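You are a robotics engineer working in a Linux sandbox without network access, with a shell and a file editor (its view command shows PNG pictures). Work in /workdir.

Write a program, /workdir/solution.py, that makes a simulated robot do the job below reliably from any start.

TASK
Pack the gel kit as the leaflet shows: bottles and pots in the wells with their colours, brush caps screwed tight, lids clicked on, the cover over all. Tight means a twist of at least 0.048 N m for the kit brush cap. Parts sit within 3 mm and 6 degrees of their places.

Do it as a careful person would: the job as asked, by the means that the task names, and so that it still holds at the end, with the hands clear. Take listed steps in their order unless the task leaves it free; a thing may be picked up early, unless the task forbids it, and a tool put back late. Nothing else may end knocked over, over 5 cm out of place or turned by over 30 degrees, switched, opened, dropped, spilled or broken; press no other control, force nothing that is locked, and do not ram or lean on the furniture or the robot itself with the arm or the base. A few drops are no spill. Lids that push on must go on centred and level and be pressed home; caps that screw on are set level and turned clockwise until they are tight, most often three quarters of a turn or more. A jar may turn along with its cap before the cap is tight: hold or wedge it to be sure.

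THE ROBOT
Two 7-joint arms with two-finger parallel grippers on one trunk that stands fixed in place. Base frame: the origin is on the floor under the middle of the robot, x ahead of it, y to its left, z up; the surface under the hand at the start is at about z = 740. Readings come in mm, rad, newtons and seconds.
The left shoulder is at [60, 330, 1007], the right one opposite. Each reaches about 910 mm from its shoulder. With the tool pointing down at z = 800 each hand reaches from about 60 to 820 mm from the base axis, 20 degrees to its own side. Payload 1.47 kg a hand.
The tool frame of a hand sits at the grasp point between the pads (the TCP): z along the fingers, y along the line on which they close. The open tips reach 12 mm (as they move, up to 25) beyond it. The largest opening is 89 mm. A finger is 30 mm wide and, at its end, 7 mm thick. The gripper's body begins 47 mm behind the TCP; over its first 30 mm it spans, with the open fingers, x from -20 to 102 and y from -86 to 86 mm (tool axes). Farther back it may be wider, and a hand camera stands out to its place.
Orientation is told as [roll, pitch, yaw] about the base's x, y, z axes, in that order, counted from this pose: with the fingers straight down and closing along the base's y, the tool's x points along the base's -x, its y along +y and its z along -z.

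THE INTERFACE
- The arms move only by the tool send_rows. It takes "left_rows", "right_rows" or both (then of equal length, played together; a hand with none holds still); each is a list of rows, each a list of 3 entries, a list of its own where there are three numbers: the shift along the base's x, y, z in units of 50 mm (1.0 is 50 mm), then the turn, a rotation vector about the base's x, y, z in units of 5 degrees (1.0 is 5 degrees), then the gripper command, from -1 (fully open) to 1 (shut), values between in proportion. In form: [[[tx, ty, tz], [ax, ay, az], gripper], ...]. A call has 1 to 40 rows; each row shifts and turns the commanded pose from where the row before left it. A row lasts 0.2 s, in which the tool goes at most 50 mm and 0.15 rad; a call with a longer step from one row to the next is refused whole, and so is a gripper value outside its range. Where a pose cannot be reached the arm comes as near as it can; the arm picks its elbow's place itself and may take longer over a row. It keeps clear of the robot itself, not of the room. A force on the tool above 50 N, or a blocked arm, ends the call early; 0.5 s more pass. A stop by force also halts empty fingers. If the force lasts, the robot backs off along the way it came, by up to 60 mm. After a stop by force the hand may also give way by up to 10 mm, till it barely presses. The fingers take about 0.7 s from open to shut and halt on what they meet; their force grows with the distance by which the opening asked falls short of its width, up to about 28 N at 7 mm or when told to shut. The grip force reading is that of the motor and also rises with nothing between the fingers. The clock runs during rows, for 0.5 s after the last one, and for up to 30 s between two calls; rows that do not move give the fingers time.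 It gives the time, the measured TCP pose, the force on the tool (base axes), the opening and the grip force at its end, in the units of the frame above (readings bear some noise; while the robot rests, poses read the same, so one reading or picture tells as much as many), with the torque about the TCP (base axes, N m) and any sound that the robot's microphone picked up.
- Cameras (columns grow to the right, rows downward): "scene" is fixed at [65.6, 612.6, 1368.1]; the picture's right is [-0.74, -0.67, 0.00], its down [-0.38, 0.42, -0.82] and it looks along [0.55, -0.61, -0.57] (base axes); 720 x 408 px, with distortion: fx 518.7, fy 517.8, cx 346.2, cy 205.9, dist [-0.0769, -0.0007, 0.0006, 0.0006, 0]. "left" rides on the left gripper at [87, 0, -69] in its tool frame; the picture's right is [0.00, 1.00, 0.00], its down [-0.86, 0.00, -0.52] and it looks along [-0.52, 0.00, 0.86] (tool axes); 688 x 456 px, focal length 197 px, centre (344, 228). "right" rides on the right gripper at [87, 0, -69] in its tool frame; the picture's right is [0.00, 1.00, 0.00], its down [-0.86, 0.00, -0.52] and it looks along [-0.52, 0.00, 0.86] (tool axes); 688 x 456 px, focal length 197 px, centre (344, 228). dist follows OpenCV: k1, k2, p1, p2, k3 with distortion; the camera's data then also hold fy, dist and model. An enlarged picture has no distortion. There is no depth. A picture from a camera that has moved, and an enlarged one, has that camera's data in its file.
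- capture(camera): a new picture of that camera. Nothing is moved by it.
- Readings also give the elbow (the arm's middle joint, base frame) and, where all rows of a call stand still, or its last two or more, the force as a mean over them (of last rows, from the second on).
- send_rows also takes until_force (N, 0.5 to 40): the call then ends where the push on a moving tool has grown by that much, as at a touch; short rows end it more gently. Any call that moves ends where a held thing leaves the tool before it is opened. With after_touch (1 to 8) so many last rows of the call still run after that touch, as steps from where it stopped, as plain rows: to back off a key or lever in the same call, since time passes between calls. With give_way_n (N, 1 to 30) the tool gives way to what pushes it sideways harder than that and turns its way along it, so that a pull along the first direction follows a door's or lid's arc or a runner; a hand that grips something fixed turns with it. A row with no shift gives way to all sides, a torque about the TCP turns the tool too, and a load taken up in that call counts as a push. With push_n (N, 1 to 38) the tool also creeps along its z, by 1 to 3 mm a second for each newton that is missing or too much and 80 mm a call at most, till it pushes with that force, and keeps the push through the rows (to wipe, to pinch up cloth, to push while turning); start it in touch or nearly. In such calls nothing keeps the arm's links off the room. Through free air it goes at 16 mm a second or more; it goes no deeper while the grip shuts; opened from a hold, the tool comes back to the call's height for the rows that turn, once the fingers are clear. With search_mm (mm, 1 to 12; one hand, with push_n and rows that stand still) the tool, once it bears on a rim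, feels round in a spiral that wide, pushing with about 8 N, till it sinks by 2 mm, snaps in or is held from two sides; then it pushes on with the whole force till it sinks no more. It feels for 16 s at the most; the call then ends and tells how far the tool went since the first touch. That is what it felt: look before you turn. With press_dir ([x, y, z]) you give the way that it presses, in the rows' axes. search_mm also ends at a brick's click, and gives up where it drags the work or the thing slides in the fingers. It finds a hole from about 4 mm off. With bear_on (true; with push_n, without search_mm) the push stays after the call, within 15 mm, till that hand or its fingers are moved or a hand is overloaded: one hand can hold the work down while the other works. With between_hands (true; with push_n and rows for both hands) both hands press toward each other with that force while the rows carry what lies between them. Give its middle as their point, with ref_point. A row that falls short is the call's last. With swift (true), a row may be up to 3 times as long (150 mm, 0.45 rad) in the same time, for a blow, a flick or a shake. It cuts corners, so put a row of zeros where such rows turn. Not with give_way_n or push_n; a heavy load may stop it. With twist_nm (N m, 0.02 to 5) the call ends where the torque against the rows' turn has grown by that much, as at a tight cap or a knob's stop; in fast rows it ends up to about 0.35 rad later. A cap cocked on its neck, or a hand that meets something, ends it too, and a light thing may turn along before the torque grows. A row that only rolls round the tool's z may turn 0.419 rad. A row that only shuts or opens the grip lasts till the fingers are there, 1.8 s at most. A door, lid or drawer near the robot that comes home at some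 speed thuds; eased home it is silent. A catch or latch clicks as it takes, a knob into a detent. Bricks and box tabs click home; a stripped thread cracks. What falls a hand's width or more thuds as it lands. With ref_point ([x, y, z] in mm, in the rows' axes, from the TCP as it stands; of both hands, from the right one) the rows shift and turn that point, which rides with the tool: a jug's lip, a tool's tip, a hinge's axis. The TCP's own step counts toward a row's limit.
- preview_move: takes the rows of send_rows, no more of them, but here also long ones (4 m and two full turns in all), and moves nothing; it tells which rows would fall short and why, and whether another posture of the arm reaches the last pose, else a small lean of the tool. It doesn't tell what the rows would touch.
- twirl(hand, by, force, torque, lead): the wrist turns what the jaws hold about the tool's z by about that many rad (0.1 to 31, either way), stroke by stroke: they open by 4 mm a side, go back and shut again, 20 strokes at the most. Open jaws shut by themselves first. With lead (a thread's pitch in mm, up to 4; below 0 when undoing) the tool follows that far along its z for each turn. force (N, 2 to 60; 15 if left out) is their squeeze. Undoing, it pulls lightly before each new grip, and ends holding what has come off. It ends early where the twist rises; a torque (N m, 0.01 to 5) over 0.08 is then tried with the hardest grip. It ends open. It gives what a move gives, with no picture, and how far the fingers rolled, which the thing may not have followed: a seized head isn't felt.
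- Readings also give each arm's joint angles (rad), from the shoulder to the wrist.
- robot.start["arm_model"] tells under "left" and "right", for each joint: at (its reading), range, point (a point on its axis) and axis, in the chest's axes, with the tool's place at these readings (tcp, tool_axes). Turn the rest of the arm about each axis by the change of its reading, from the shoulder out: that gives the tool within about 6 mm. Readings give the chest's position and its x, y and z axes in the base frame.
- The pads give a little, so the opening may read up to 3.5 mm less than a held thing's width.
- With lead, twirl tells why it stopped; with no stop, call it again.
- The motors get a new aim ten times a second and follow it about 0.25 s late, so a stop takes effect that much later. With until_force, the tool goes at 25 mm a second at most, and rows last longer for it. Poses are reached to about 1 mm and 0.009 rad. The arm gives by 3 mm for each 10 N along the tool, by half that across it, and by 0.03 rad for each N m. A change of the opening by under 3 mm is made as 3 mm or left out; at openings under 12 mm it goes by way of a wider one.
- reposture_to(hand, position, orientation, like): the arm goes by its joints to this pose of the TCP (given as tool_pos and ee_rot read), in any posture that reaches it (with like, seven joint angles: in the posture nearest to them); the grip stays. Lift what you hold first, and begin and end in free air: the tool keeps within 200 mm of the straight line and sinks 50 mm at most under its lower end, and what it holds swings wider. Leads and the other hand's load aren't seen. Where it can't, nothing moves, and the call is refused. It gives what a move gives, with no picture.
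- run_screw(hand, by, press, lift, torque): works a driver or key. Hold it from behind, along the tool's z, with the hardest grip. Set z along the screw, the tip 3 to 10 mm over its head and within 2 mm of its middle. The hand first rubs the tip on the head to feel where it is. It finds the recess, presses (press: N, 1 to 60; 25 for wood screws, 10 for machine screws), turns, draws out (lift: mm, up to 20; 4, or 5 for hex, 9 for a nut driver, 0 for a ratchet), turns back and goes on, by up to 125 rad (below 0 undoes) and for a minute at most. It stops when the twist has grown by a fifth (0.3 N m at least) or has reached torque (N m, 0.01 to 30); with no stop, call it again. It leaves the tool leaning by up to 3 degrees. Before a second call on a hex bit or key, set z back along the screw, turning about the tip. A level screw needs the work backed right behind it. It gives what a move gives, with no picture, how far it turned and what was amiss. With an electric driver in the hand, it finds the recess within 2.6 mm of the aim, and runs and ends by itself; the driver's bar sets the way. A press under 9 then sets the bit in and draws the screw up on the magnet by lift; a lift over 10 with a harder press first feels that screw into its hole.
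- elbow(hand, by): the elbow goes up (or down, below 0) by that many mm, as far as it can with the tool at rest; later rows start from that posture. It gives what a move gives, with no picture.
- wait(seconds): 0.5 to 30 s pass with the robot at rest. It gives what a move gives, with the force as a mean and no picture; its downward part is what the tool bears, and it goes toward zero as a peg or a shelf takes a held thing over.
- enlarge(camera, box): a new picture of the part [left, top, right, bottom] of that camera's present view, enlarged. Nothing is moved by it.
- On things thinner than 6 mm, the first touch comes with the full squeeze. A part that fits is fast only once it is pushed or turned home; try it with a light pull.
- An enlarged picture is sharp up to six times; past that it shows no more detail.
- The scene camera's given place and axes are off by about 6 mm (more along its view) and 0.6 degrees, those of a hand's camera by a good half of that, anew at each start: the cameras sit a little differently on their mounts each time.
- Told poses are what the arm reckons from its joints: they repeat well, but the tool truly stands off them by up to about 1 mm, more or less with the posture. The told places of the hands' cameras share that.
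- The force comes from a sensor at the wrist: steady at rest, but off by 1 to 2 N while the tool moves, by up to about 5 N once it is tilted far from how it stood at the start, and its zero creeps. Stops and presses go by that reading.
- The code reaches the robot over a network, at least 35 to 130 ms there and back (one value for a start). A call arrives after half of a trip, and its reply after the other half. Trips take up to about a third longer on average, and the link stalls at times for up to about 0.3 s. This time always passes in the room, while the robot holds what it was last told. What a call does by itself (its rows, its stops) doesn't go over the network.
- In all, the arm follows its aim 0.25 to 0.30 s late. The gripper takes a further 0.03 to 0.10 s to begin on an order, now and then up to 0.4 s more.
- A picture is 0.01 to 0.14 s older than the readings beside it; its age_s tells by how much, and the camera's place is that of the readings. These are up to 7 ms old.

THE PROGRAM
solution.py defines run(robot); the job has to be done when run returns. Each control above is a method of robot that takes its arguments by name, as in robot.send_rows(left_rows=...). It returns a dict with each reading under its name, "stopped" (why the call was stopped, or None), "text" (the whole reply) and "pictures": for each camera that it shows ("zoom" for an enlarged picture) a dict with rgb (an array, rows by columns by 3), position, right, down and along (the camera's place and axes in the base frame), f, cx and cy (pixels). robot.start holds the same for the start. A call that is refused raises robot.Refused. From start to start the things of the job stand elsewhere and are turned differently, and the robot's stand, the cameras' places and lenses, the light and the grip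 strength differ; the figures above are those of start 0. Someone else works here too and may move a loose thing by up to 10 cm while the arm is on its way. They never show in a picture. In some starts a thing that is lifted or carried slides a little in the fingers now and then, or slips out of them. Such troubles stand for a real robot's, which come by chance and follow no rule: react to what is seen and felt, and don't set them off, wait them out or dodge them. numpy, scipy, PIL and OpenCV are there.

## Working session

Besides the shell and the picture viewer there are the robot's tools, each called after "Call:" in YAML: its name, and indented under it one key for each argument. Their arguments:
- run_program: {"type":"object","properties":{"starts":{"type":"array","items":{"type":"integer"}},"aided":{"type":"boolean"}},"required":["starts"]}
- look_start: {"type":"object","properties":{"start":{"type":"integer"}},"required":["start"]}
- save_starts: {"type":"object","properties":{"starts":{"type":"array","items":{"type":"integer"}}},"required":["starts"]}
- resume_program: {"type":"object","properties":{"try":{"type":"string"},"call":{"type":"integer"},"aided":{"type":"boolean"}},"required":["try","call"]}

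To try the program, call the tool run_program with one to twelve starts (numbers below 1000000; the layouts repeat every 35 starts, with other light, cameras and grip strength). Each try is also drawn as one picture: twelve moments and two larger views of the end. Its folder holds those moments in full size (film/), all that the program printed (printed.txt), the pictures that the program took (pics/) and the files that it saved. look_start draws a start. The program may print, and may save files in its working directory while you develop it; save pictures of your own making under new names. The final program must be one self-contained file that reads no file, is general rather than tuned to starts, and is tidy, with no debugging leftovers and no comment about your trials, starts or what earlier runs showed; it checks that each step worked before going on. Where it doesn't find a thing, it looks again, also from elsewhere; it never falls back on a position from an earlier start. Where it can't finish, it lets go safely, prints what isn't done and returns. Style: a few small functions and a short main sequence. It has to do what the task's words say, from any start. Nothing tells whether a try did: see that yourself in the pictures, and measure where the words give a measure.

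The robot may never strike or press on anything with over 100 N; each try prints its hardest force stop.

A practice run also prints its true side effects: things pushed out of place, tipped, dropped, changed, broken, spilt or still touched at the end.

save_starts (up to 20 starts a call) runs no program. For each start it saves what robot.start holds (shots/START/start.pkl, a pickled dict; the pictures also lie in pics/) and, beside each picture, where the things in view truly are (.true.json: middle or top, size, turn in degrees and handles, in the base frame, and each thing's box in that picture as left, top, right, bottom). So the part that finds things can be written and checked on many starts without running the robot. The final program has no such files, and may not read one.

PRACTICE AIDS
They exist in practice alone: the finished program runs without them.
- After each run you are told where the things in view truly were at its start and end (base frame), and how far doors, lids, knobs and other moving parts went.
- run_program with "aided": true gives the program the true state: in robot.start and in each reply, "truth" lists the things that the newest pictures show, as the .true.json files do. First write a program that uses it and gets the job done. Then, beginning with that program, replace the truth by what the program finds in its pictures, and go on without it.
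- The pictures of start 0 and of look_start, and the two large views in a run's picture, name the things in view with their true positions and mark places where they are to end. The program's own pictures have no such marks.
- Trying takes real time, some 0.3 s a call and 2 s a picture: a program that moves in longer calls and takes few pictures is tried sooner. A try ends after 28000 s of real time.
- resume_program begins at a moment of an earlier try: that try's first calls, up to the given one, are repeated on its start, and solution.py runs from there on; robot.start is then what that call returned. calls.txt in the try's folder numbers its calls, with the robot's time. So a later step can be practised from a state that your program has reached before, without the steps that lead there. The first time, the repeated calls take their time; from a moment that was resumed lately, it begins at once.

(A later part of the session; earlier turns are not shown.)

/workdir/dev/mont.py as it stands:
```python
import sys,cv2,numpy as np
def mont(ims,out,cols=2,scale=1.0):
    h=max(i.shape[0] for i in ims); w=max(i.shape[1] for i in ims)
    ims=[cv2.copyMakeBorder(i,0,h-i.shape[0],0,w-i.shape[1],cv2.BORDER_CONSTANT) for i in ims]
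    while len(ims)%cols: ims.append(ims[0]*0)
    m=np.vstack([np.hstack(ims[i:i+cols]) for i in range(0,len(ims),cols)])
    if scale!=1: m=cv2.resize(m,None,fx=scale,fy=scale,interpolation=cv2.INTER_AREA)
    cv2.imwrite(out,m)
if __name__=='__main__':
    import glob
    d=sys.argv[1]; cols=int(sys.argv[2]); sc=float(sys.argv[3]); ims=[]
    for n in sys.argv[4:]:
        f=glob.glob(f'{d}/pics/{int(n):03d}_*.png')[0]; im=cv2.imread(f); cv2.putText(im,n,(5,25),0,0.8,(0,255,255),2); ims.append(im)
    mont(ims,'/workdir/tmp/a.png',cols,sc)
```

Call:
resume_program:
  try: "007_start0"
  call: 103
  aided: true

```text
start 0: the program ran to its end; ended at 261 s after 65 calls; force stops 1, the hardest at 50 N; side effects: none; picture: runs/008_start0/film.png
truly, at the start (base frame, mm): red kit bottle middle [585.0, 329.0, 760.0], turned 0.0 degrees; pink kit bottle middle [539.0, 182.0, 760.0], turned -94.0 degrees; purple kit bottle middle [424.0, 214.0, 760.0], turned 140.0 degrees; teal kit bottle middle [426.0, 274.0, 760.0], turned -95.0 degrees; gold glitter pot middle [680.0, -462.0, 755.0], turned -138.0 degrees; silver glitter pot middle [434.0, -205.0, 755.0], turned 15.0 degrees; blue glitter pot middle [591.0, -265.0, 755.0], turned -81.0 degrees; buffing block middle [629.0, -339.0, 768.0], turned 86.0 degrees; mini emery board middle [506.0, 73.0, 757.0], turned -103.0 degrees; mini emery board middle [483.0, -29.0, 757.0], turned -103.0 degrees; clear kit cover middle [705.0, 276.0, 786.0], turned 101.0 degrees; kit brush cap middle [453.0, -394.0, 748.0], turned -172.0 degrees; kit brush cap middle [512.0, -217.0, 749.0], turned 120.0 degrees; kit brush cap middle [558.0, -423.0, 749.0], turned -44.0 degrees; kit brush cap middle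 [584.0, -179.0, 749.0], turned -155.0 degrees; pot lid middle [745.0, -85.0, 745.0], turned 34.0 degrees
truly, at the end (base frame, mm): red kit bottle middle [585.0, 329.0, 760.0], turned 0.0 degrees; pink kit bottle middle [672.0, 20.0, 772.0], turned -91.0 degrees; purple kit bottle middle [424.0, 214.0, 760.0], turned 140.0 degrees; teal kit bottle middle [426.0, 274.0, 760.0], turned -95.0 degrees; gold glitter pot middle [680.0, -462.0, 755.0], turned -138.0 degrees; silver glitter pot middle [626.0, 21.0, 767.0], turned 16.0 degrees; blue glitter pot middle [591.0, -265.0, 755.0], turned -81.0 degrees; buffing block middle [629.0, -339.0, 768.0], turned 86.0 degrees; mini emery board middle [506.0, 73.0, 757.0], turned -103.0 degrees; mini emery board middle [483.0, -29.0, 757.0], turned -103.0 degrees; clear kit cover middle [705.0, 276.0, 786.0], turned 101.0 degrees; kit brush cap middle [453.0, -394.0, 748.0], turned -172.0 degrees; kit brush cap middle [672.0, 20.0, 787.0], turned 0.0 degrees; kit brush cap middle [558.0, -423.0, 749.0], turned -44.0 degrees; kit brush cap middle [584.0, -179.0, 749.0], turned -155.0 degrees; pot lid middle [745.0, -85.0, 745.0], turned 34.0 degrees
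t 50 N']
r go (624.3 24.6 811.2) (-0 1 181) err (-5.3 -1.7 0.9) (0.2 -1.2 0.5) F (-0.5 0.3 1.9) q (-0.57 1.14 0.82) t 247.5 ['stops so far: 1, the hardest at 50 N']
r go (624.3 24.6 810.2) (-0 1 181) err (-5.3 -1.6 1.8) (0.2 -1.2 0.5) F (-1.1 -0.1 3.6) q (-0.57 1.14 0.82) t 248.3 ['stops so far: 1, the hardest at 50 N']
r go (624.3 24.6 809.2) (-0 1 181) err (-5.3 -1.7 2.8) (0.1 -1.1 0.5) F (-0.8 0.6 4.8) q (-0.57 1.13 0.82) t 249.2 ['stops so far: 1, the hardest at 50 N']
r go (624.3 24.6 808.2) (-0 1 181) err (-5.2 -1.7 3.7) (0.1 -1.0 0.5) F (-1.0 0.2 5.9) q (-0.57 1.13 0.82) t 250.1 ['stops so far: 1, the hardest at 50 N']
r go (624.3 24.6 807.2) (-0 1 181) err (-5.1 -1.6 4.6) (0.1 -1.0 0.5) F (-1.5 -0.3 7.2) q (-0.57 1.13 0.82) t 251.1 ['stops so far: 1, the hardest at 50 N']
r go (624.3 24.6 806.2) (-0 1 181) err (-5.0 -1.3 5.7) (0.1 -1.0 0.5) F (-1.9 -0.5 8.6) q (-0.57 1.13 0.82) t 251.9 ['stops so far: 1, the hardest at 50 N']
r go (624.3 24.6 805.2) (-0 1 181) err (-4.7 -1.1 6.7) (0.1 -1.0 0.5) F (-2.3 -1.2 9.9) q (-0.58 1.13 0.82) t 252.8 ['stops so far: 1, the hardest at 50 N']
r go (624.3 24.6 804.2) (-0 1 181) err (-4.6 -1.2 7.6) (0.1 -1.0 0.5) F (-2.4 -1.2 10.1) q (-0.58 1.13 0.82) t 253.7 ['stops so far: 1, the hardest at 50 N']
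r go (624.3 24.6 803.2) (-0 1 181) err (-4.6 -1.3 8.6) (-0.1 -0.9 0.5) F (-2.2 -1.0 11.3) q (-0.58 1.13 0.82) t 254.6 ['stops so far: 1, the hardest at 50 N']
r go (624.3 24.6 802.2) (-0 1 181) err (-4.5 -1.2 9.5) (0.1 -0.9 0.4) F (-3.1 -1.5 13.0) q (-0.58 1.13 0.82) t 255.4 ['stops so far: 1, the hardest at 50 N']
r go (624.3 24.6 801.2) (-0 1 181) err (-4.2 -1.4 10.1) (0.1 -0.8 0.4) F (-3.5 -1.8 13.8) q (-0.58 1.13 0.82) t 256.3 ['stops so far: 1, the hardest at 50 N']
r go (624.3 24.6 800.2) (-0 1 181) err (-4.1 -1.3 11.0) (0.1 -0.8 0.4) F (-4.3 -2.2 15.4) q (-0.58 1.13 0.82) t 257.2 ['stops so far: 1, the hardest at 50 N']
r go (624.3 24.6 799.2) (-0 1 181) err (-4.3 -1.5 11.1) (0.1 -0.9 0.4) F (-5.1 -3.1 15.9) q (-0.58 1.13 0.82) t 258.1 ['heard: snap', 'stops so far: 1, the hardest at 50 N']
r go (624.3 24.6 798.2) (-0 1 181) err (-4.3 -1.5 12.1) (0.1 -0.8 0.4) F (-5.1 -3.1 17.0) q (-0.58 1.13 0.82) t 259.0 ['stops so far: 1, the hardest at 50 N']
r go (624.3 24.6 830.0) (-0 1 181) err (-5.6 -2.7 -0.3) (0.2 -1.3 0.5) F (-0.9 0.7 0.4) q (-0.55 1.17 0.81) t 260.0 ['stops so far: 1, the hardest at 50 N']
right grip -0.13 gap 50.0 0.0 F [-0.7  0.6  0. ] p [618.8  22.  830.1] ['stops so far: 1, the hardest at 50 N']
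```

```bash
cd /workdir; d=$(ls -d runs/* | tail -1); echo $d; cut -c1-260 $d/printed.txt | sed 's/ q ([^)]*)//' | tail -52
```

```text
runs/008_start0
left grip -0.98 gap 88.4 0.1 F [-0.1 -0.1  0.1] p [520.6  59.9 930.2] []
left grip 0.32 gap 30.4 0.1 F [-0.1  0.  -0.2] p [520.6  59.9 930.2] []
left grip 0.32 gap 30.4 0.2 F [ 0.2  0.1 -0.2] p [520.   59.9 930.2] []
left grip -0.98 gap 88.0 0.0 F [ 0.1  0.1 -0.1] p [520.   60.  930.2] []
right grip -0.08 gap 48.1 0.2 F [-1.1 -1.8  0.3] p [ 479.7 -130.3  990.2] []
r go (433.0 -204.5 900.0) (0 0 180) err (-0.5 -0.7 0.2) (0.1 -0.1 0.3) F (-0.6 0.4 0.0) t 193.8 []
r go (433.0 -204.5 781.0) (0 0 180) err (-0.6 -0.6 -0.2) (0.4 -0.2 -0.1) F (-0.9 0.9 0.1) t 195.2 []
right grip 0.46 gap 31.7 27.0 F [-1.   0.9  0. ] p [ 432.7 -205.2  781. ] []
r go (433.0 -204.5 830.0) (0 0 180) err (-1.1 -0.3 0.4) (0.2 0.0 -0.0) F (-0.7 1.0 -0.6) t 198.3 []
r go (624.3 24.6 830.0) (0 0 180) err (-0.3 -0.7 -0.8) (0.4 0.0 -0.1) F (-0.7 0.6 -0.7) t 200.4 []
r go (624.3 24.6 814.0) (0 0 180) err (-1.6 -0.6 -0.1) (0.3 0.0 0.0) F (-0.8 0.6 -0.6) t 201.4 []
r go (625.8 24.6 790.0) (0 0 180) err (-1.5 -0.7 3.0) (0.3 0.0 0.0) F (-0.8 0.2 0.4) t 204.1 ['stopped in row 9 (right hand): touch']
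r search (624.5 19.1 793.1) (-0.2 0.9 181.0) F (6.3 4.2 5.5) T (-0.08 -0.22 0.02) gap 31.7 27.4 t 221.4 ['the right tool went since the first touch: [0.1, -5.0, 0.1]']
   truth [([626.0, 19.0, 767.0], 16.0, 1)]
right grip 0.05 gap 42.5 0.2 F [-0.5  0.8  0.1] p [624.4  19.2 793. ] []
r go (624.3 24.6 860.0) (-0 1 181) err (-5.0 -1.8 -6.5) (0.3 -1.1 0.5) F (-0.8 0.5 -0.3) t 224.1 []
   truth [([626.0, 20.0, 767.0], 16.0, 0)]
right grip -0.13 gap 50.4 0.0 F [-0.7  0.5 -0.5] p [619.1  22.9 853.4] []
r go (475.8 -318.3 860.0) (-0 1 181) err (-6.2 -2.5 -7.4) (0.2 -1.1 0.5) F (-0.7 0.9 -0.1) t 227.9 []
r go (475.8 -318.3 766.0) (-0 1 181) err (-5.6 -2.7 -3.0) (0.2 -1.3 0.5) F (-0.5 0.5 0.3) t 229.4 ['stops so far: 1, the hardest at 50 N', 'stopped in row 3 (right hand): the force on the tool passed its limit at 50 N (the readings are from
right grip 0.41 gap 34.0 27.5 F [-2.9  0.4  5.4] p [ 470.7 -320.6  764.7] ['stops so far: 1, the hardest at 50 N']
r go (475.8 -318.3 830.0) (-0 1 181) err (-6.3 -2.2 -0.6) (0.1 -1.4 0.5) F (-0.9 0.4 0.3) t 232.7 ['stops so far: 1, the hardest at 50 N']
r go (624.3 24.6 830.0) (-0 1 181) err (-5.1 -3.1 -0.9) (0.3 -1.3 0.5) F (-0.4 0.5 -0.3) t 235.1 ['stops so far: 1, the hardest at 50 N']
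r go (624.3 24.6 815.0) (-0 1 181) err (-5.1 -2.1 -0.2) (0.3 -1.2 0.5) F (-0.6 0.7 0.2) t 236.0 ['stops so far: 1, the hardest at 50 N']
r go (624.3 24.6 795.0) (-0 1 181) err (-5.0 -2.0 10.9) (0.2 -1.3 0.5) F (-0.6 0.9 0.3) t 237.8 ['stops so far: 1, the hardest at 50 N', 'stopped in row 5 (right hand): touch']
r still (619.3 22.6 805.9) (0.0 -0.4 181.5) F (-0.5 0.7 0.0) T (-0.11 -0.09 0.00) gap 34.0 27.4 t 239.1 ['stops so far: 1, the hardest at 50 N']
right grip 0.05 gap 41.9 0.0 F [-0.5  0.6 -0.3] p [619.3  22.6 805.9] ['stops so far: 1, the hardest at 50 N']
r go (624.3 24.6 835.0) (-0 1 181) err (-5.8 -2.6 -0.5) (0.2 -1.3 0.6) F (-0.4 0.4 -0.5) t 241.2 ['stops so far: 1, the hardest at 50 N']
right grip 0.68 gap 14.0 0.1 F [-0.4  0.6 -0.1] p [619.   22.2 835.3] ['stops so far: 1, the hardest at 50 N']
r go (624.3 24.6 800.0) (-0 1 181) err (-5.5 -1.7 12.2) (0.2 -1.3 0.5) F (-0.6 0.3 0.9) t 245.3 ['stops so far: 1, the hardest at 50 N', 'stopped in row 11 (right hand): touch']
r still (618.9 22.8 812.3) (0.0 -0.4 181.5) F (-0.6 0.4 0.6) T (-0.06 -0.10 0.00) gap 14.0 0.1 t 246.6 ['stops so far: 1, the hardest at 50 N']
r go (624.3 24.6 811.2) (-0 1 181) err (-5.3 -1.7 0.9) (0.2 -1.2 0.5) F (-0.5 0.3 1.9) t 247.5 ['stops so far: 1, the hardest at 50 N']
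r go (624.3 24.6 810.2) (-0 1 181) err (-5.3 -1.6 1.8) (0.2 -1.2 0.5) F (-1.1 -0.1 3.6) t 248.3 ['stops so far: 1, the hardest at 50 N']
r go (624.3 24.6 809.2) (-0 1 181) err (-5.3 -1.7 2.8) (0.1 -1.1 0.5) F (-0.8 0.6 4.8) t 249.2 ['stops so far: 1, the hardest at 50 N']
r go (624.3 24.6 808.2) (-0 1 181) err (-5.2 -1.7 3.7) (0.1 -1.0 0.5) F (-1.0 0.2 5.9) t 250.1 ['stops so far: 1, the hardest at 50 N']
r go (624.3 24.6 807.2) (-0 1 181) err (-5.1 -1.6 4.6) (0.1 -1.0 0.5) F (-1.5 -0.3 7.2) t 251.1 ['stops so far: 1, the hardest at 50 N']
r go (624.3 24.6 806.2) (-0 1 181) err (-5.0 -1.3 5.7) (0.1 -1.0 0.5) F (-1.9 -0.5 8.6) t 251.9 ['stops so far: 1, the hardest at 50 N']
r go (624.3 24.6 805.2) (-0 1 181) err (-4.7 -1.1 6.7) (0.1 -1.0 0.5) F (-2.3 -1.2 9.9) t 252.8 ['stops so far: 1, the hardest at 50 N']
r go (624.3 24.6 804.2) (-0 1 181) err (-4.6 -1.2 7.6) (0.1 -1.0 0.5) F (-2.4 -1.2 10.1) t 253.7 ['stops so far: 1, the hardest at 50 N']
r go (624.3 24.6 803.2) (-0 1 181) err (-4.6 -1.3 8.6) (-0.1 -0.9 0.5) F (-2.2 -1.0 11.3) t 254.6 ['stops so far: 1, the hardest at 50 N']
r go (624.3 24.6 802.2) (-0 1 181) err (-4.5 -1.2 9.5) (0.1 -0.9 0.4) F (-3.1 -1.5 13.0) t 255.4 ['stops so far: 1, the hardest at 50 N']
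r go (624.3 24.6 801.2) (-0 1 181) err (-4.2 -1.4 10.1) (0.1 -0.8 0.4) F (-3.5 -1.8 13.8) t 256.3 ['stops so far: 1, the hardest at 50 N']
r go (624.3 24.6 800.2) (-0 1 181) err (-4.1 -1.3 11.0) (0.1 -0.8 0.4) F (-4.3 -2.2 15.4) t 257.2 ['stops so far: 1, the hardest at 50 N']
r go (624.3 24.6 799.2) (-0 1 181) err (-4.3 -1.5 11.1) (0.1 -0.9 0.4) F (-5.1 -3.1 15.9) t 258.1 ['heard: snap', 'stops so far: 1, the hardest at 50 N']
r go (624.3 24.6 798.2) (-0 1 181) err (-4.3 -1.5 12.1) (0.1 -0.8 0.4) F (-5.1 -3.1 17.0) t 259.0 ['stops so far: 1, the hardest at 50 N']
r go (624.3 24.6 830.0) (-0 1 181) err (-5.6 -2.7 -0.3) (0.2 -1.3 0.5) F (-0.9 0.7 0.4) t 260.0 ['stops so far: 1, the hardest at 50 N']
right grip -0.13 gap 50.0 0.0 F [-0.7  0.6  0. ] p [618.8  22.  830.1] ['stops so far: 1, the hardest at 50 N']
```

```bash
cd /workdir; ls; ls dev tmp runs; cat dev/lib0.py; cat dev/vis0.py
```

```text
dev
pics
runs
shots
solution.py
start0
tmp
dev:
e1.py
e2.py
e3.py
lib0.py
mont.py
mshots.py
vis0.py

runs:
003_start0
004_start0
005_start0
006_start0
007_start0
008_start0

tmp:
a.png
cal0.pkl
lay.py
lay2.py
m0.png
m1.png
o0.png
o1.png
o2.png
ortho.py
t1.py
t2.py
t3.py
t4.py
t5.py
t6.py
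tray0.pkl
import numpy as np, pickle, time
from scipy.spatial.transform import Rotation as Rot
R0=np.diag([-1.,1,-1])
def rv(v): return Rot.from_rotvec(v).as_matrix()
D=np.pi/180
def ori(e): return Rot.from_euler('xyz',np.array(e)*D).as_matrix()@R0
class Arm:
    def __init__(s,robot,side):
        s.r=robot; s.side=side; s.g=-1; s.S=np.array([60,330 if side=='left' else -330,1007.]); s.read(robot.start); s.sync()
    def sync(s): s.cp=s.p.copy(); s.ce=s.e.copy()
    def az(s,p): return np.arctan2(p[1]-s.S[1],p[0]-s.S[0])/D
    def read(s,r):
        s.last=r
        s.p=np.array(r[s.side+'_tool_pos']); s.e=np.array(r[s.side+'_ee_rot'])/D; s.R=ori(s.e)
        s.q=np.array(r[s.side+'_joint angles']); s.gap=r[s.side+'_finger_gap']; s.F=np.array(r[s.side+'_force']); s.T=np.array(r[s.side+'_torque'])
        want=s.az(s.p)+180+s.q[6]/D*(1 if s.side=='left' else -1)
        s.e[2]+=360*np.round((want-s.e[2])/360)
        return r
    def rows(s,ways,step=45,rstep=8):
        p,e=s.cp,s.ce; out=[]
        for p2,e2 in ways:
            p2=np.array(p2,float); e2=np.array(e2,float)
            n=max(1,int(np.ceil(max(np.linalg.norm(p2-p)/step,np.linalg.norm(e2-e)/rstep))))
            for i in range(n):
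                w=Rot.from_matrix(ori(e+(e2-e)*(i+1)/n)@ori(e+(e2-e)*i/n).T).as_rotvec()
                out+=[[((p2-p)/n/50).tolist(),(w/(5*D)).tolist(),s.g]]
            p,e=p2,e2
        return out
    def send(s,rows,**k):
        for i in range(0,len(rows),40):
            r=s.read(s.r.send_rows(**{s.side+'_rows':rows[i:i+40]},**k))
            if r['stopped']: break
        return r
    def go(s,p,e=None,step=45,via=(),**k):
        e=s.ce.copy() if e is None else np.array(e,float)
        p=np.array(p,float); p0=s.cp.copy()
        r=s.send(s.rows(list(via)+[(p,e)],step),**k)
        s.cp,s.ce=p,e
        if r['stopped']:
            u=(p-p0)/max(np.linalg.norm(p-p0),1e-6); s.cp=p0+u*((s.p-p0)@u)
        if 'out of reach' in r['text']: s.sync()
        if not QUIET[0] or extra(r): print(s.side[0],'go',F(p),F(e,0),'err',F(s.p-p),F(s.e-e),'F',F(s.F),'q',F(s.q[4:],2),'t',r['clock'],extra(r))
        return r
    def grip(s,g):
        s.g=g; r=s.send([[[0,0,0],[0,0,0],g]]); print(s.side,'grip',round(g,2),'gap',s.gap,r[s.side+'_grip_force'],'F',s.F,'p',s.p,extra(r)); return r
    def show(s,tag,r):
        s.read(r); print(s.side[0],tag,F(s.p),F(s.e),'F',F(s.F),'T',F(s.T,2),'gap',s.gap,r[s.side+'_grip_force'],'t',r['clock'],extra(r)); return r
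KNOWN=('tool_pos','ee_rot','_force','mean force','_torque','finger_gap','joint angles','_elbow','chest ','clock','joints allow')
QUIET=[False]
def F(v,n=1): return '('+' '.join('%.*f'%(n,x) for x in v)+')'
def extra(r): return [l.split('; the commanded pose now')[0].replace('the force on the tool changed by as much as was asked','touch') for l in r['text'].split('\n') if not any(k in l.split(':')[0] for k in KNOWN)]
SHOTS=[]
def shot(robot,cam,box=None,tag=''):
    r=robot.capture(camera=cam) if box is None else robot.enlarge(camera=cam,box=[int(b) for b in box])
    c=dict(list(r['pictures'].values())[0]); c['cam']=cam; c['tag']=tag; c['truth']=r.get('truth')
    SHOTS.append(c); return c,r
def dump(): pickle.dump(SHOTS,open('shots.pkl','wb'))
def proj(c,P):
    d=np.asarray(P,float)-c['position']; z=d@c['along']
    return np.stack([d@c['right']/z*c['f']+c['cx'],d@c['down']/z*c['f']+c['cy']],-1)
def hand_cam(a):
    return dict(position=a.p+a.R@[86.6,0,-70],right=a.R@[0,1,0],down=a.R@[-.8563,0,-.5165],along=a.R@[-.5165,0,.8563],f=197.4,cx=344,cy=228)
def zoom(a,P,half,tag=''):
    c=hand_cam(a); u=proj(c,P); d=(np.array(P)-c['position'])@c['along']; h=half*197.4/d
    u=np.clip(u,[20,20],[668,436])
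    k,r=shot(a.r,a.side,[max(0,u[0]-1.5*h),max(0,u[1]-h),min(688,u[0]+1.5*h),min(456,u[1]+h)],tag)
    k['p']=a.p.copy(); k['R']=a.R.copy(); k['gap']=a.gap
    return k
def view(a,target,yaw,pitch,dist,half,tag,pre=None):
    e=[0,pitch,yaw]; R=ori(e)
    cam=np.array(target)-dist*(R@[-.5165,0,.8563])
    p=cam-R@[86.6,0,-70]
    a.go(p,e,via=pre or ())
    k=zoom(a,target,half,tag); print('  shot',len(SHOTS)-1,tag,k['f'])
def G(w): return float(np.clip(1-2*w/88.7,-1,1))
def still(a,n=3,**k): return a.show('still',a.r.send_rows(**{a.side+'_rows':[[[0,0,0],[0,0,0],a.g]]*n},**k))
def tr(r,name): print('   truth',[(t['centre'],t['yaw'],t['tilt']) for t in r.get('truth',[]) if name in t['name']])
def tool(a,P,e,off): return np.array(P,float)-ori(e)@np.array(off,float)
import numpy as np, cv2, pickle, glob
from scipy.spatial.transform import Rotation as Rot
from scipy.optimize import least_squares
from scipy import ndimage as ndi
np.set_printoptions(linewidth=200,suppress=True,precision=2)
def load(r): return pickle.load(open(sorted(glob.glob('/workdir/runs/%s*'%r))[-1]+'/shots.pkl','rb'))
def campose(c,cal=None):
    A=np.stack([c['right'],c['down'],c['along']],1); u,_,vt=np.linalg.svd(A); A=u@vt; p=c['position']
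    if cal is not None:
        p=p+A@cal[:3]; A=A@Rot.from_rotvec(np.radians(cal[3:6])).as_matrix()
    return p,A
def proj(c,P,cal=None):
    p,A=campose(c,cal); d=(P-p)@A
    f=c['f']*(1+cal[6]/100 if cal is not None and len(cal)>6 else 1)
    return d[...,:2]/d[...,2:]*f+[c['cx']-.5,c['cy']-.5]
def rect(cx,cy,a,b,z,n=8,r=0.8):
    P=[];T=[]
    for k,(l,m) in enumerate([(a,b),(b,a),(a,b),(b,a)]):
        t=np.linspace(-m/2+r,m/2-r,n if m>8 else 2); q=np.c_[np.full(len(t),l/2),t]; c,s=np.cos(k*np.pi/2),np.sin(k*np.pi/2)
        P.append(q@[[c,s],[-s,c]]+[cx,cy]); T.append(np.tile([-s,c,0],(len(t),1)))
    P=np.vstack(P); return np.c_[P,np.full(len(P),z)],np.vstack(T)
def circ(cx,cy,d,z,n=32):
    a=np.arange(n)*2*np.pi/n
    return np.c_[cx+d/2*np.cos(a),cy+d/2*np.sin(a),np.full(n,z)],np.c_[-np.sin(a),np.cos(a),0*a]
def cat(L): return np.vstack([l[0] for l in L]),np.vstack([l[1] for l in L])
def edges(c,u,t,w,sig=1.0):
    if 'im' not in c: c['im']=cv2.GaussianBlur(c['rgb'].astype('f4'),(0,0),0.7)
    n=np.c_[t[:,1],-t[:,0]]; n/=np.linalg.norm(n,axis=1)[:,None]+1e-9
    s=np.arange(-w-2,w+2.01,.5); pr=0
    for o in (-2,0,2):
        q=u[:,None]+s[None,:,None]*n[:,None]+o*np.c_[-n[:,1],n[:,0]][:,None]
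        pr=pr+cv2.remap(c['im'],q[...,0].astype('f4'),q[...,1].astype('f4'),cv2.INTER_LINEAR,borderMode=cv2.BORDER_REPLICATE)/3
    g=np.linalg.norm(ndi.gaussian_filter1d(pr,sig*2,axis=1,order=1),axis=2)*2
    gg=g*np.exp(-.5*(s/w)**2); k=gg[:,3:-3].argmax(1)+3; i=np.arange(len(u))
    a,b,d=g[i,k-1],g[i,k],g[i,k+1]; off=np.clip(.5*(a-d)/(a-2*b+d-1e-9),-1,1)
    H,W=c['rgb'].shape[:2]
    ok=(b>2)&(b>=a)&(b>=d)&(u[:,0]>4)&(u[:,0]<W-4)&(u[:,1]>4)&(u[:,1]<H-4)
    return u+n*(s[k]+off*.5)[:,None],n,ok
def fit(views,model,x0,ws=(12,8,5,3,3),prior=None,verbose=True):
    x=np.array(x0,float)
    for w in ws:
        M=[]
        for i,c in enumerate(views):
            u,t=model(x,c); M.append(edges(c,u,t,w))
        def res(x):
            r=[((model(x,c)[0]-e)*n).sum(1)[ok] for c,(e,n,ok) in zip(views,M)]
            return np.concatenate(r+([prior(x)] if prior else []))
        s=least_squares(res,x,loss='cauchy',f_scale=max(.5,w/5),x_scale='jac',max_nfev=15); x=s.x
    if verbose: print('median res',np.median(abs(s.fun)),len(s.fun))
    return x
def draw(c,u,z=1):
    im=cv2.resize(c['rgb'][:,:,::-1],None,fx=z,fy=z,interpolation=cv2.INTER_CUBIC)
    for p in u:
        if np.all(np.abs(p)<5000): cv2.circle(im,tuple(int(v) for v in ((p+.5)*z-.5)*16),16,(0,255,0),-1,cv2.LINE_AA,4)
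    return im
def ring(d,z,n=32):
    a=np.arange(n)*2*np.pi/n; return np.c_[d/2*np.cos(a),d/2*np.sin(a),np.full(n,z)]
def sq(a,b,z,r=0.):
    t=np.linspace(0,np.pi/2,4); o=[]
    for k,(sx,sy) in enumerate([(1,1),(-1,1),(-1,-1),(1,-1)]):
        o.append(np.c_[sx*(a/2-r)+r*np.cos(t+k*np.pi/2),sy*(b/2-r)+r*np.sin(t+k*np.pi/2),np.full(4,z)])
    return np.vstack(o)
def silfit(views,shape,x0,cal,ws=(14,10,6,4,3,3),prior=None,inner=None):
    x=np.array(x0,float)
    for w in ws:
        M=[]
        for c in views:
            U=[proj(c,p,cal[c['cam']]) for p in shape(x)]; H=[cv2.convexHull(u.astype('f4'),returnPoints=False)[:,0] for u in U]
            off=np.cumsum([0]+[len(u) for u in U]); I=[];J=[];Tt=[]
            for k,(u,h) in enumerate(zip(U,H)):
                h2=np.roll(h,-1); ln=np.linalg.norm(u[h2]-u[h],axis=1); cs=np.r_[0,np.cumsum(ln)]
                for s in np.arange(3,cs[-1],6):
                    e=np.searchsorted(cs,s)-1; t=(s-cs[e])/ln[e]; q=u[h[e]]*(1-t)+u[h2[e]]*t
                    if all(m==k or cv2.pointPolygonTest(U[m][H[m]].astype('f4'),tuple(map(float,q)),True)<-3 for m in range(len(U))):
                        I.append(off[k]+h[e]);J.append(off[k]+h2[e]);Tt.append(t)
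            if inner:
                for k,a,b in inner:
                    for i in range(a,b): I.append(off[k]+i);J.append(off[k]+(i+1 if i+1<b else a));Tt.append(.5)
            u=np.vstack(U); Tt=np.array(Tt)[:,None]; q=u[I]*(1-Tt)+u[J]*Tt
            M.append((I,J,Tt)+edges(c,q,u[J]-u[I],w))
        def pts(x):
            P=np.vstack(shape(x)); return [proj(c,P[I]*(1-t)+P[J]*t,cal[c['cam']]) for c,(I,J,t,e,n,ok) in zip(views,M)]
        def res(x):
            return np.concatenate([((u-e)*n).sum(1)[ok] for u,(I,J,t,e,n,ok) in zip(pts(x),M)]+[prior(x) if prior else []])
        s=least_squares(res,x,loss='cauchy',f_scale=max(.7,w/4),x_scale='jac',max_nfev=15); x=s.x
    print('res',np.round(np.median(abs(s.fun)),2),x)
    return x,[draw(c,u) for c,u in zip(views,pts(x))]
def place(pcs,p,e): R=Rot.from_euler('xyz',e,degrees=True).as_matrix(); return [q@R.T+p for q in pcs]
```

```bash
cd /workdir; cat dev/e3.py; cat dev/mshots.py; cat tmp/t3.py; cat tmp/ortho.py
```

```text
def run(robot):
  try:
    L=Arm(robot,'left'); Rr=Arm(robot,'right'); L.g=G(26); Rr.g=G(30); QUIET[0]=True
    L.go(L.cp+[0,0,80]); L.go([450,200,950],[0,0,90])
    # gripper side views
    L.go([520,60,930],[0,0,90]); Rr.go([480,-130,990],[0,70,225])
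    for w in (88,30):
        L.grip(G(w)); k=zoom(Rr,L.p+[0,0,70],130,'side'); k['lp']=L.p.copy(); k['lR']=L.R.copy(); k['lgap']=L.gap
    L.go([520,60,930],[0,0,180])
    for w in (30,88):
        L.grip(G(w)); k=zoom(Rr,L.p+[0,0,70],130,'side'); k['lp']=L.p.copy(); k['lR']=L.R.copy(); k['lgap']=L.gap
    L.go([420,330,950],[0,0,180]); QUIET[0]=False
    e=[0,0,180]; Rr.grip(G(48)); Rr.go([433,-204.5,900],e); Rr.go([433,-204.5,781],e); zoom(Rr,[433,-204.5,755],30,'pot')
    Rr.grip(G(24)); zoom(Rr,[433,-204.5,755],30,'pot')
    Rr.go([433,-204.5,830]); W=[624.3,24.6]; Rr.go([*W,830]); Rr.go([*W,814]); zoom(Rr,[*W,775],40,'hover')
    Rr.go([W[0]+1.5,W[1],790],until_force=3,step=3)
    r=Rr.show('search',robot.send_rows(right_rows=[[[0,0,0],[0,0,0],Rr.g]]*3,push_n=6,search_mm=4)); Rr.sync(); tr(r,'silver')
    Rr.grip(G(42)); Rr.go([*W,860]); c=zoom(Rr,[*W,775],40,'in'); tr(c,'silver')
    P=[475.8,-318.3]; Rr.grip(G(50)); Rr.go([*P,860]); Rr.go([*P,766]);  zoom(Rr,[*P,745],30,'lid'); Rr.grip(G(26)); zoom(Rr,[*P,745],30,'lid')
    Rr.go([*P,830]); Rr.go([*W,830]); Rr.go([*W,815]); zoom(Rr,[*W,785],40,'hover')
    Rr.go([*W,795],until_force=3,step=3); still(Rr); zoom(Rr,[*W,785],30,'on')
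    Rr.grip(G(42)); Rr.go([*W,835]); zoom(Rr,[*W,785],30,'on'); Rr.grip(G(14))
    Rr.go([*W,800],until_force=3,step=3); still(Rr)
    for i in range(14):
        r=Rr.go(Rr.cp+[0,0,-1.0])
        if Rr.F[2]>42 or r['stopped']: break
    Rr.go([*W,830]); Rr.grip(G(50)); zoom(Rr,[*W,785],30,'pressed')
  finally:
    dump()
import sys,pickle,cv2,glob
sys.path.insert(0,'/workdir/dev')
from mont import mont
d=sorted(glob.glob('/workdir/runs/%s*'%sys.argv[1]))[-1]; S=pickle.load(open(d+'/shots.pkl','rb')); ims=[]
for n in sys.argv[4:]:
    im=S[int(n)]['rgb'][:,:,::-1].copy(); cv2.putText(im,n+' '+S[int(n)]['tag'],(5,25),0,0.8,(0,255,255),2); ims.append(im)
mont(ims,'/workdir/tmp/a.png',int(sys.argv[2]),float(sys.argv[3]))
import sys; sys.path.insert(0,'/workdir/dev')
from vis0 import *
S=load('005')
L=[rect(46,48*k,27.3,27.3,0,5) for k in(-1.5,-.5,.5,1.5)]+[circ(0,48*k,33.15,0,20) for k in(-.5,.5,1.5)]+[rect(0,-72,25.4,25.4,0,5)]+[rect(-42,47*k,5.3,81.4,0) for k in(-1,1)]
P0,T0=cat(L)
def model(x,c):
    R=Rot.from_euler('z',x[2],degrees=True).as_matrix(); P=P0@R.T+[x[0],x[1],x[3]]; T=T0@R.T
    u=proj(c,P,x[4:]); return u,proj(c,P+T*.1,x[4:])-u
cal={}
for V,c0 in ((S[:6],[0.36,-0.99,6.34,0.33,-0.33,0.63]),(S[6:10],[ 4.5,-3.5,2.37,-0.25,0.09,0.41])):
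    x=fit(V,model,[624.4,-1,-.6,766.6]+c0,ws=(14,12,10,8,5,3,3,2),prior=lambda x:x[4:]*.02)
    print(x); cal[V[0]['cam']]=x[4:]
    for c in V:
        def m(y,c):
            z=x.copy(); z[:4]+=y; return model(z,c)
        print(c['cam'],fit([c],m,np.zeros(4),ws=(3,2,2),verbose=False))
pickle.dump(cal,open('tmp/cal0.pkl','wb'))
import json,pickle,numpy as np,cv2
def proj(c,P):
    d=P-c['position']; z=d@c['along']; x=d@c['right']/z; y=d@c['down']/z
    if 'dist' in c:
        k1,k2,p1,p2,k3=c['dist']; r2=x*x+y*y; s=1+k1*r2+k2*r2*r2+k3*r2**3
        x,y=x*s+2*p1*x*y+p2*(r2+2*x*x),y*s+p1*(r2+2*y*y)+2*p2*x*y
    return x*c['f']+c['cx'],y*c.get('fy',c['f'])+c['cy'],z
def ortho(c,z=745,s=2.0):
    X,Y=np.meshgrid(np.arange(1100,150,-s),np.arange(750,-750,-s),indexing='ij')
    u,v,d=proj(c,np.stack([X,Y,np.full_like(X,z)],-1))
    u[d<0]=-10
    return cv2.remap(c['rgb'],u.astype('f4'),v.astype('f4'),cv2.INTER_LINEAR)
if __name__=='__main__':
  ims=[]
  for i in range(35):
    d=pickle.load(open(f'shots/{i}/start.pkl','rb'))
    im=ortho(d['pictures']['scene'],s=3.0)[:,:,::-1].copy()
    for t in json.load(open(f'shots/{i}/pics/000_scene.true.json'))['things']:
        x,y,_=t['centre']; cv2.circle(im,(int((750-y)/3),int((1100-x)/3)),2,(0,255,0),-1)
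    cv2.putText(im,str(i),(5,20),0,0.7,(0,255,255),2)
    ims.append(im)
  ims.append(ims[0]*0)
  for g in range(3):
    cv2.imwrite(f'tmp/o{g}.png',np.vstack([np.hstack(ims[g*12+r*3:g*12+r*3+3]) for r in range(4)]))
```

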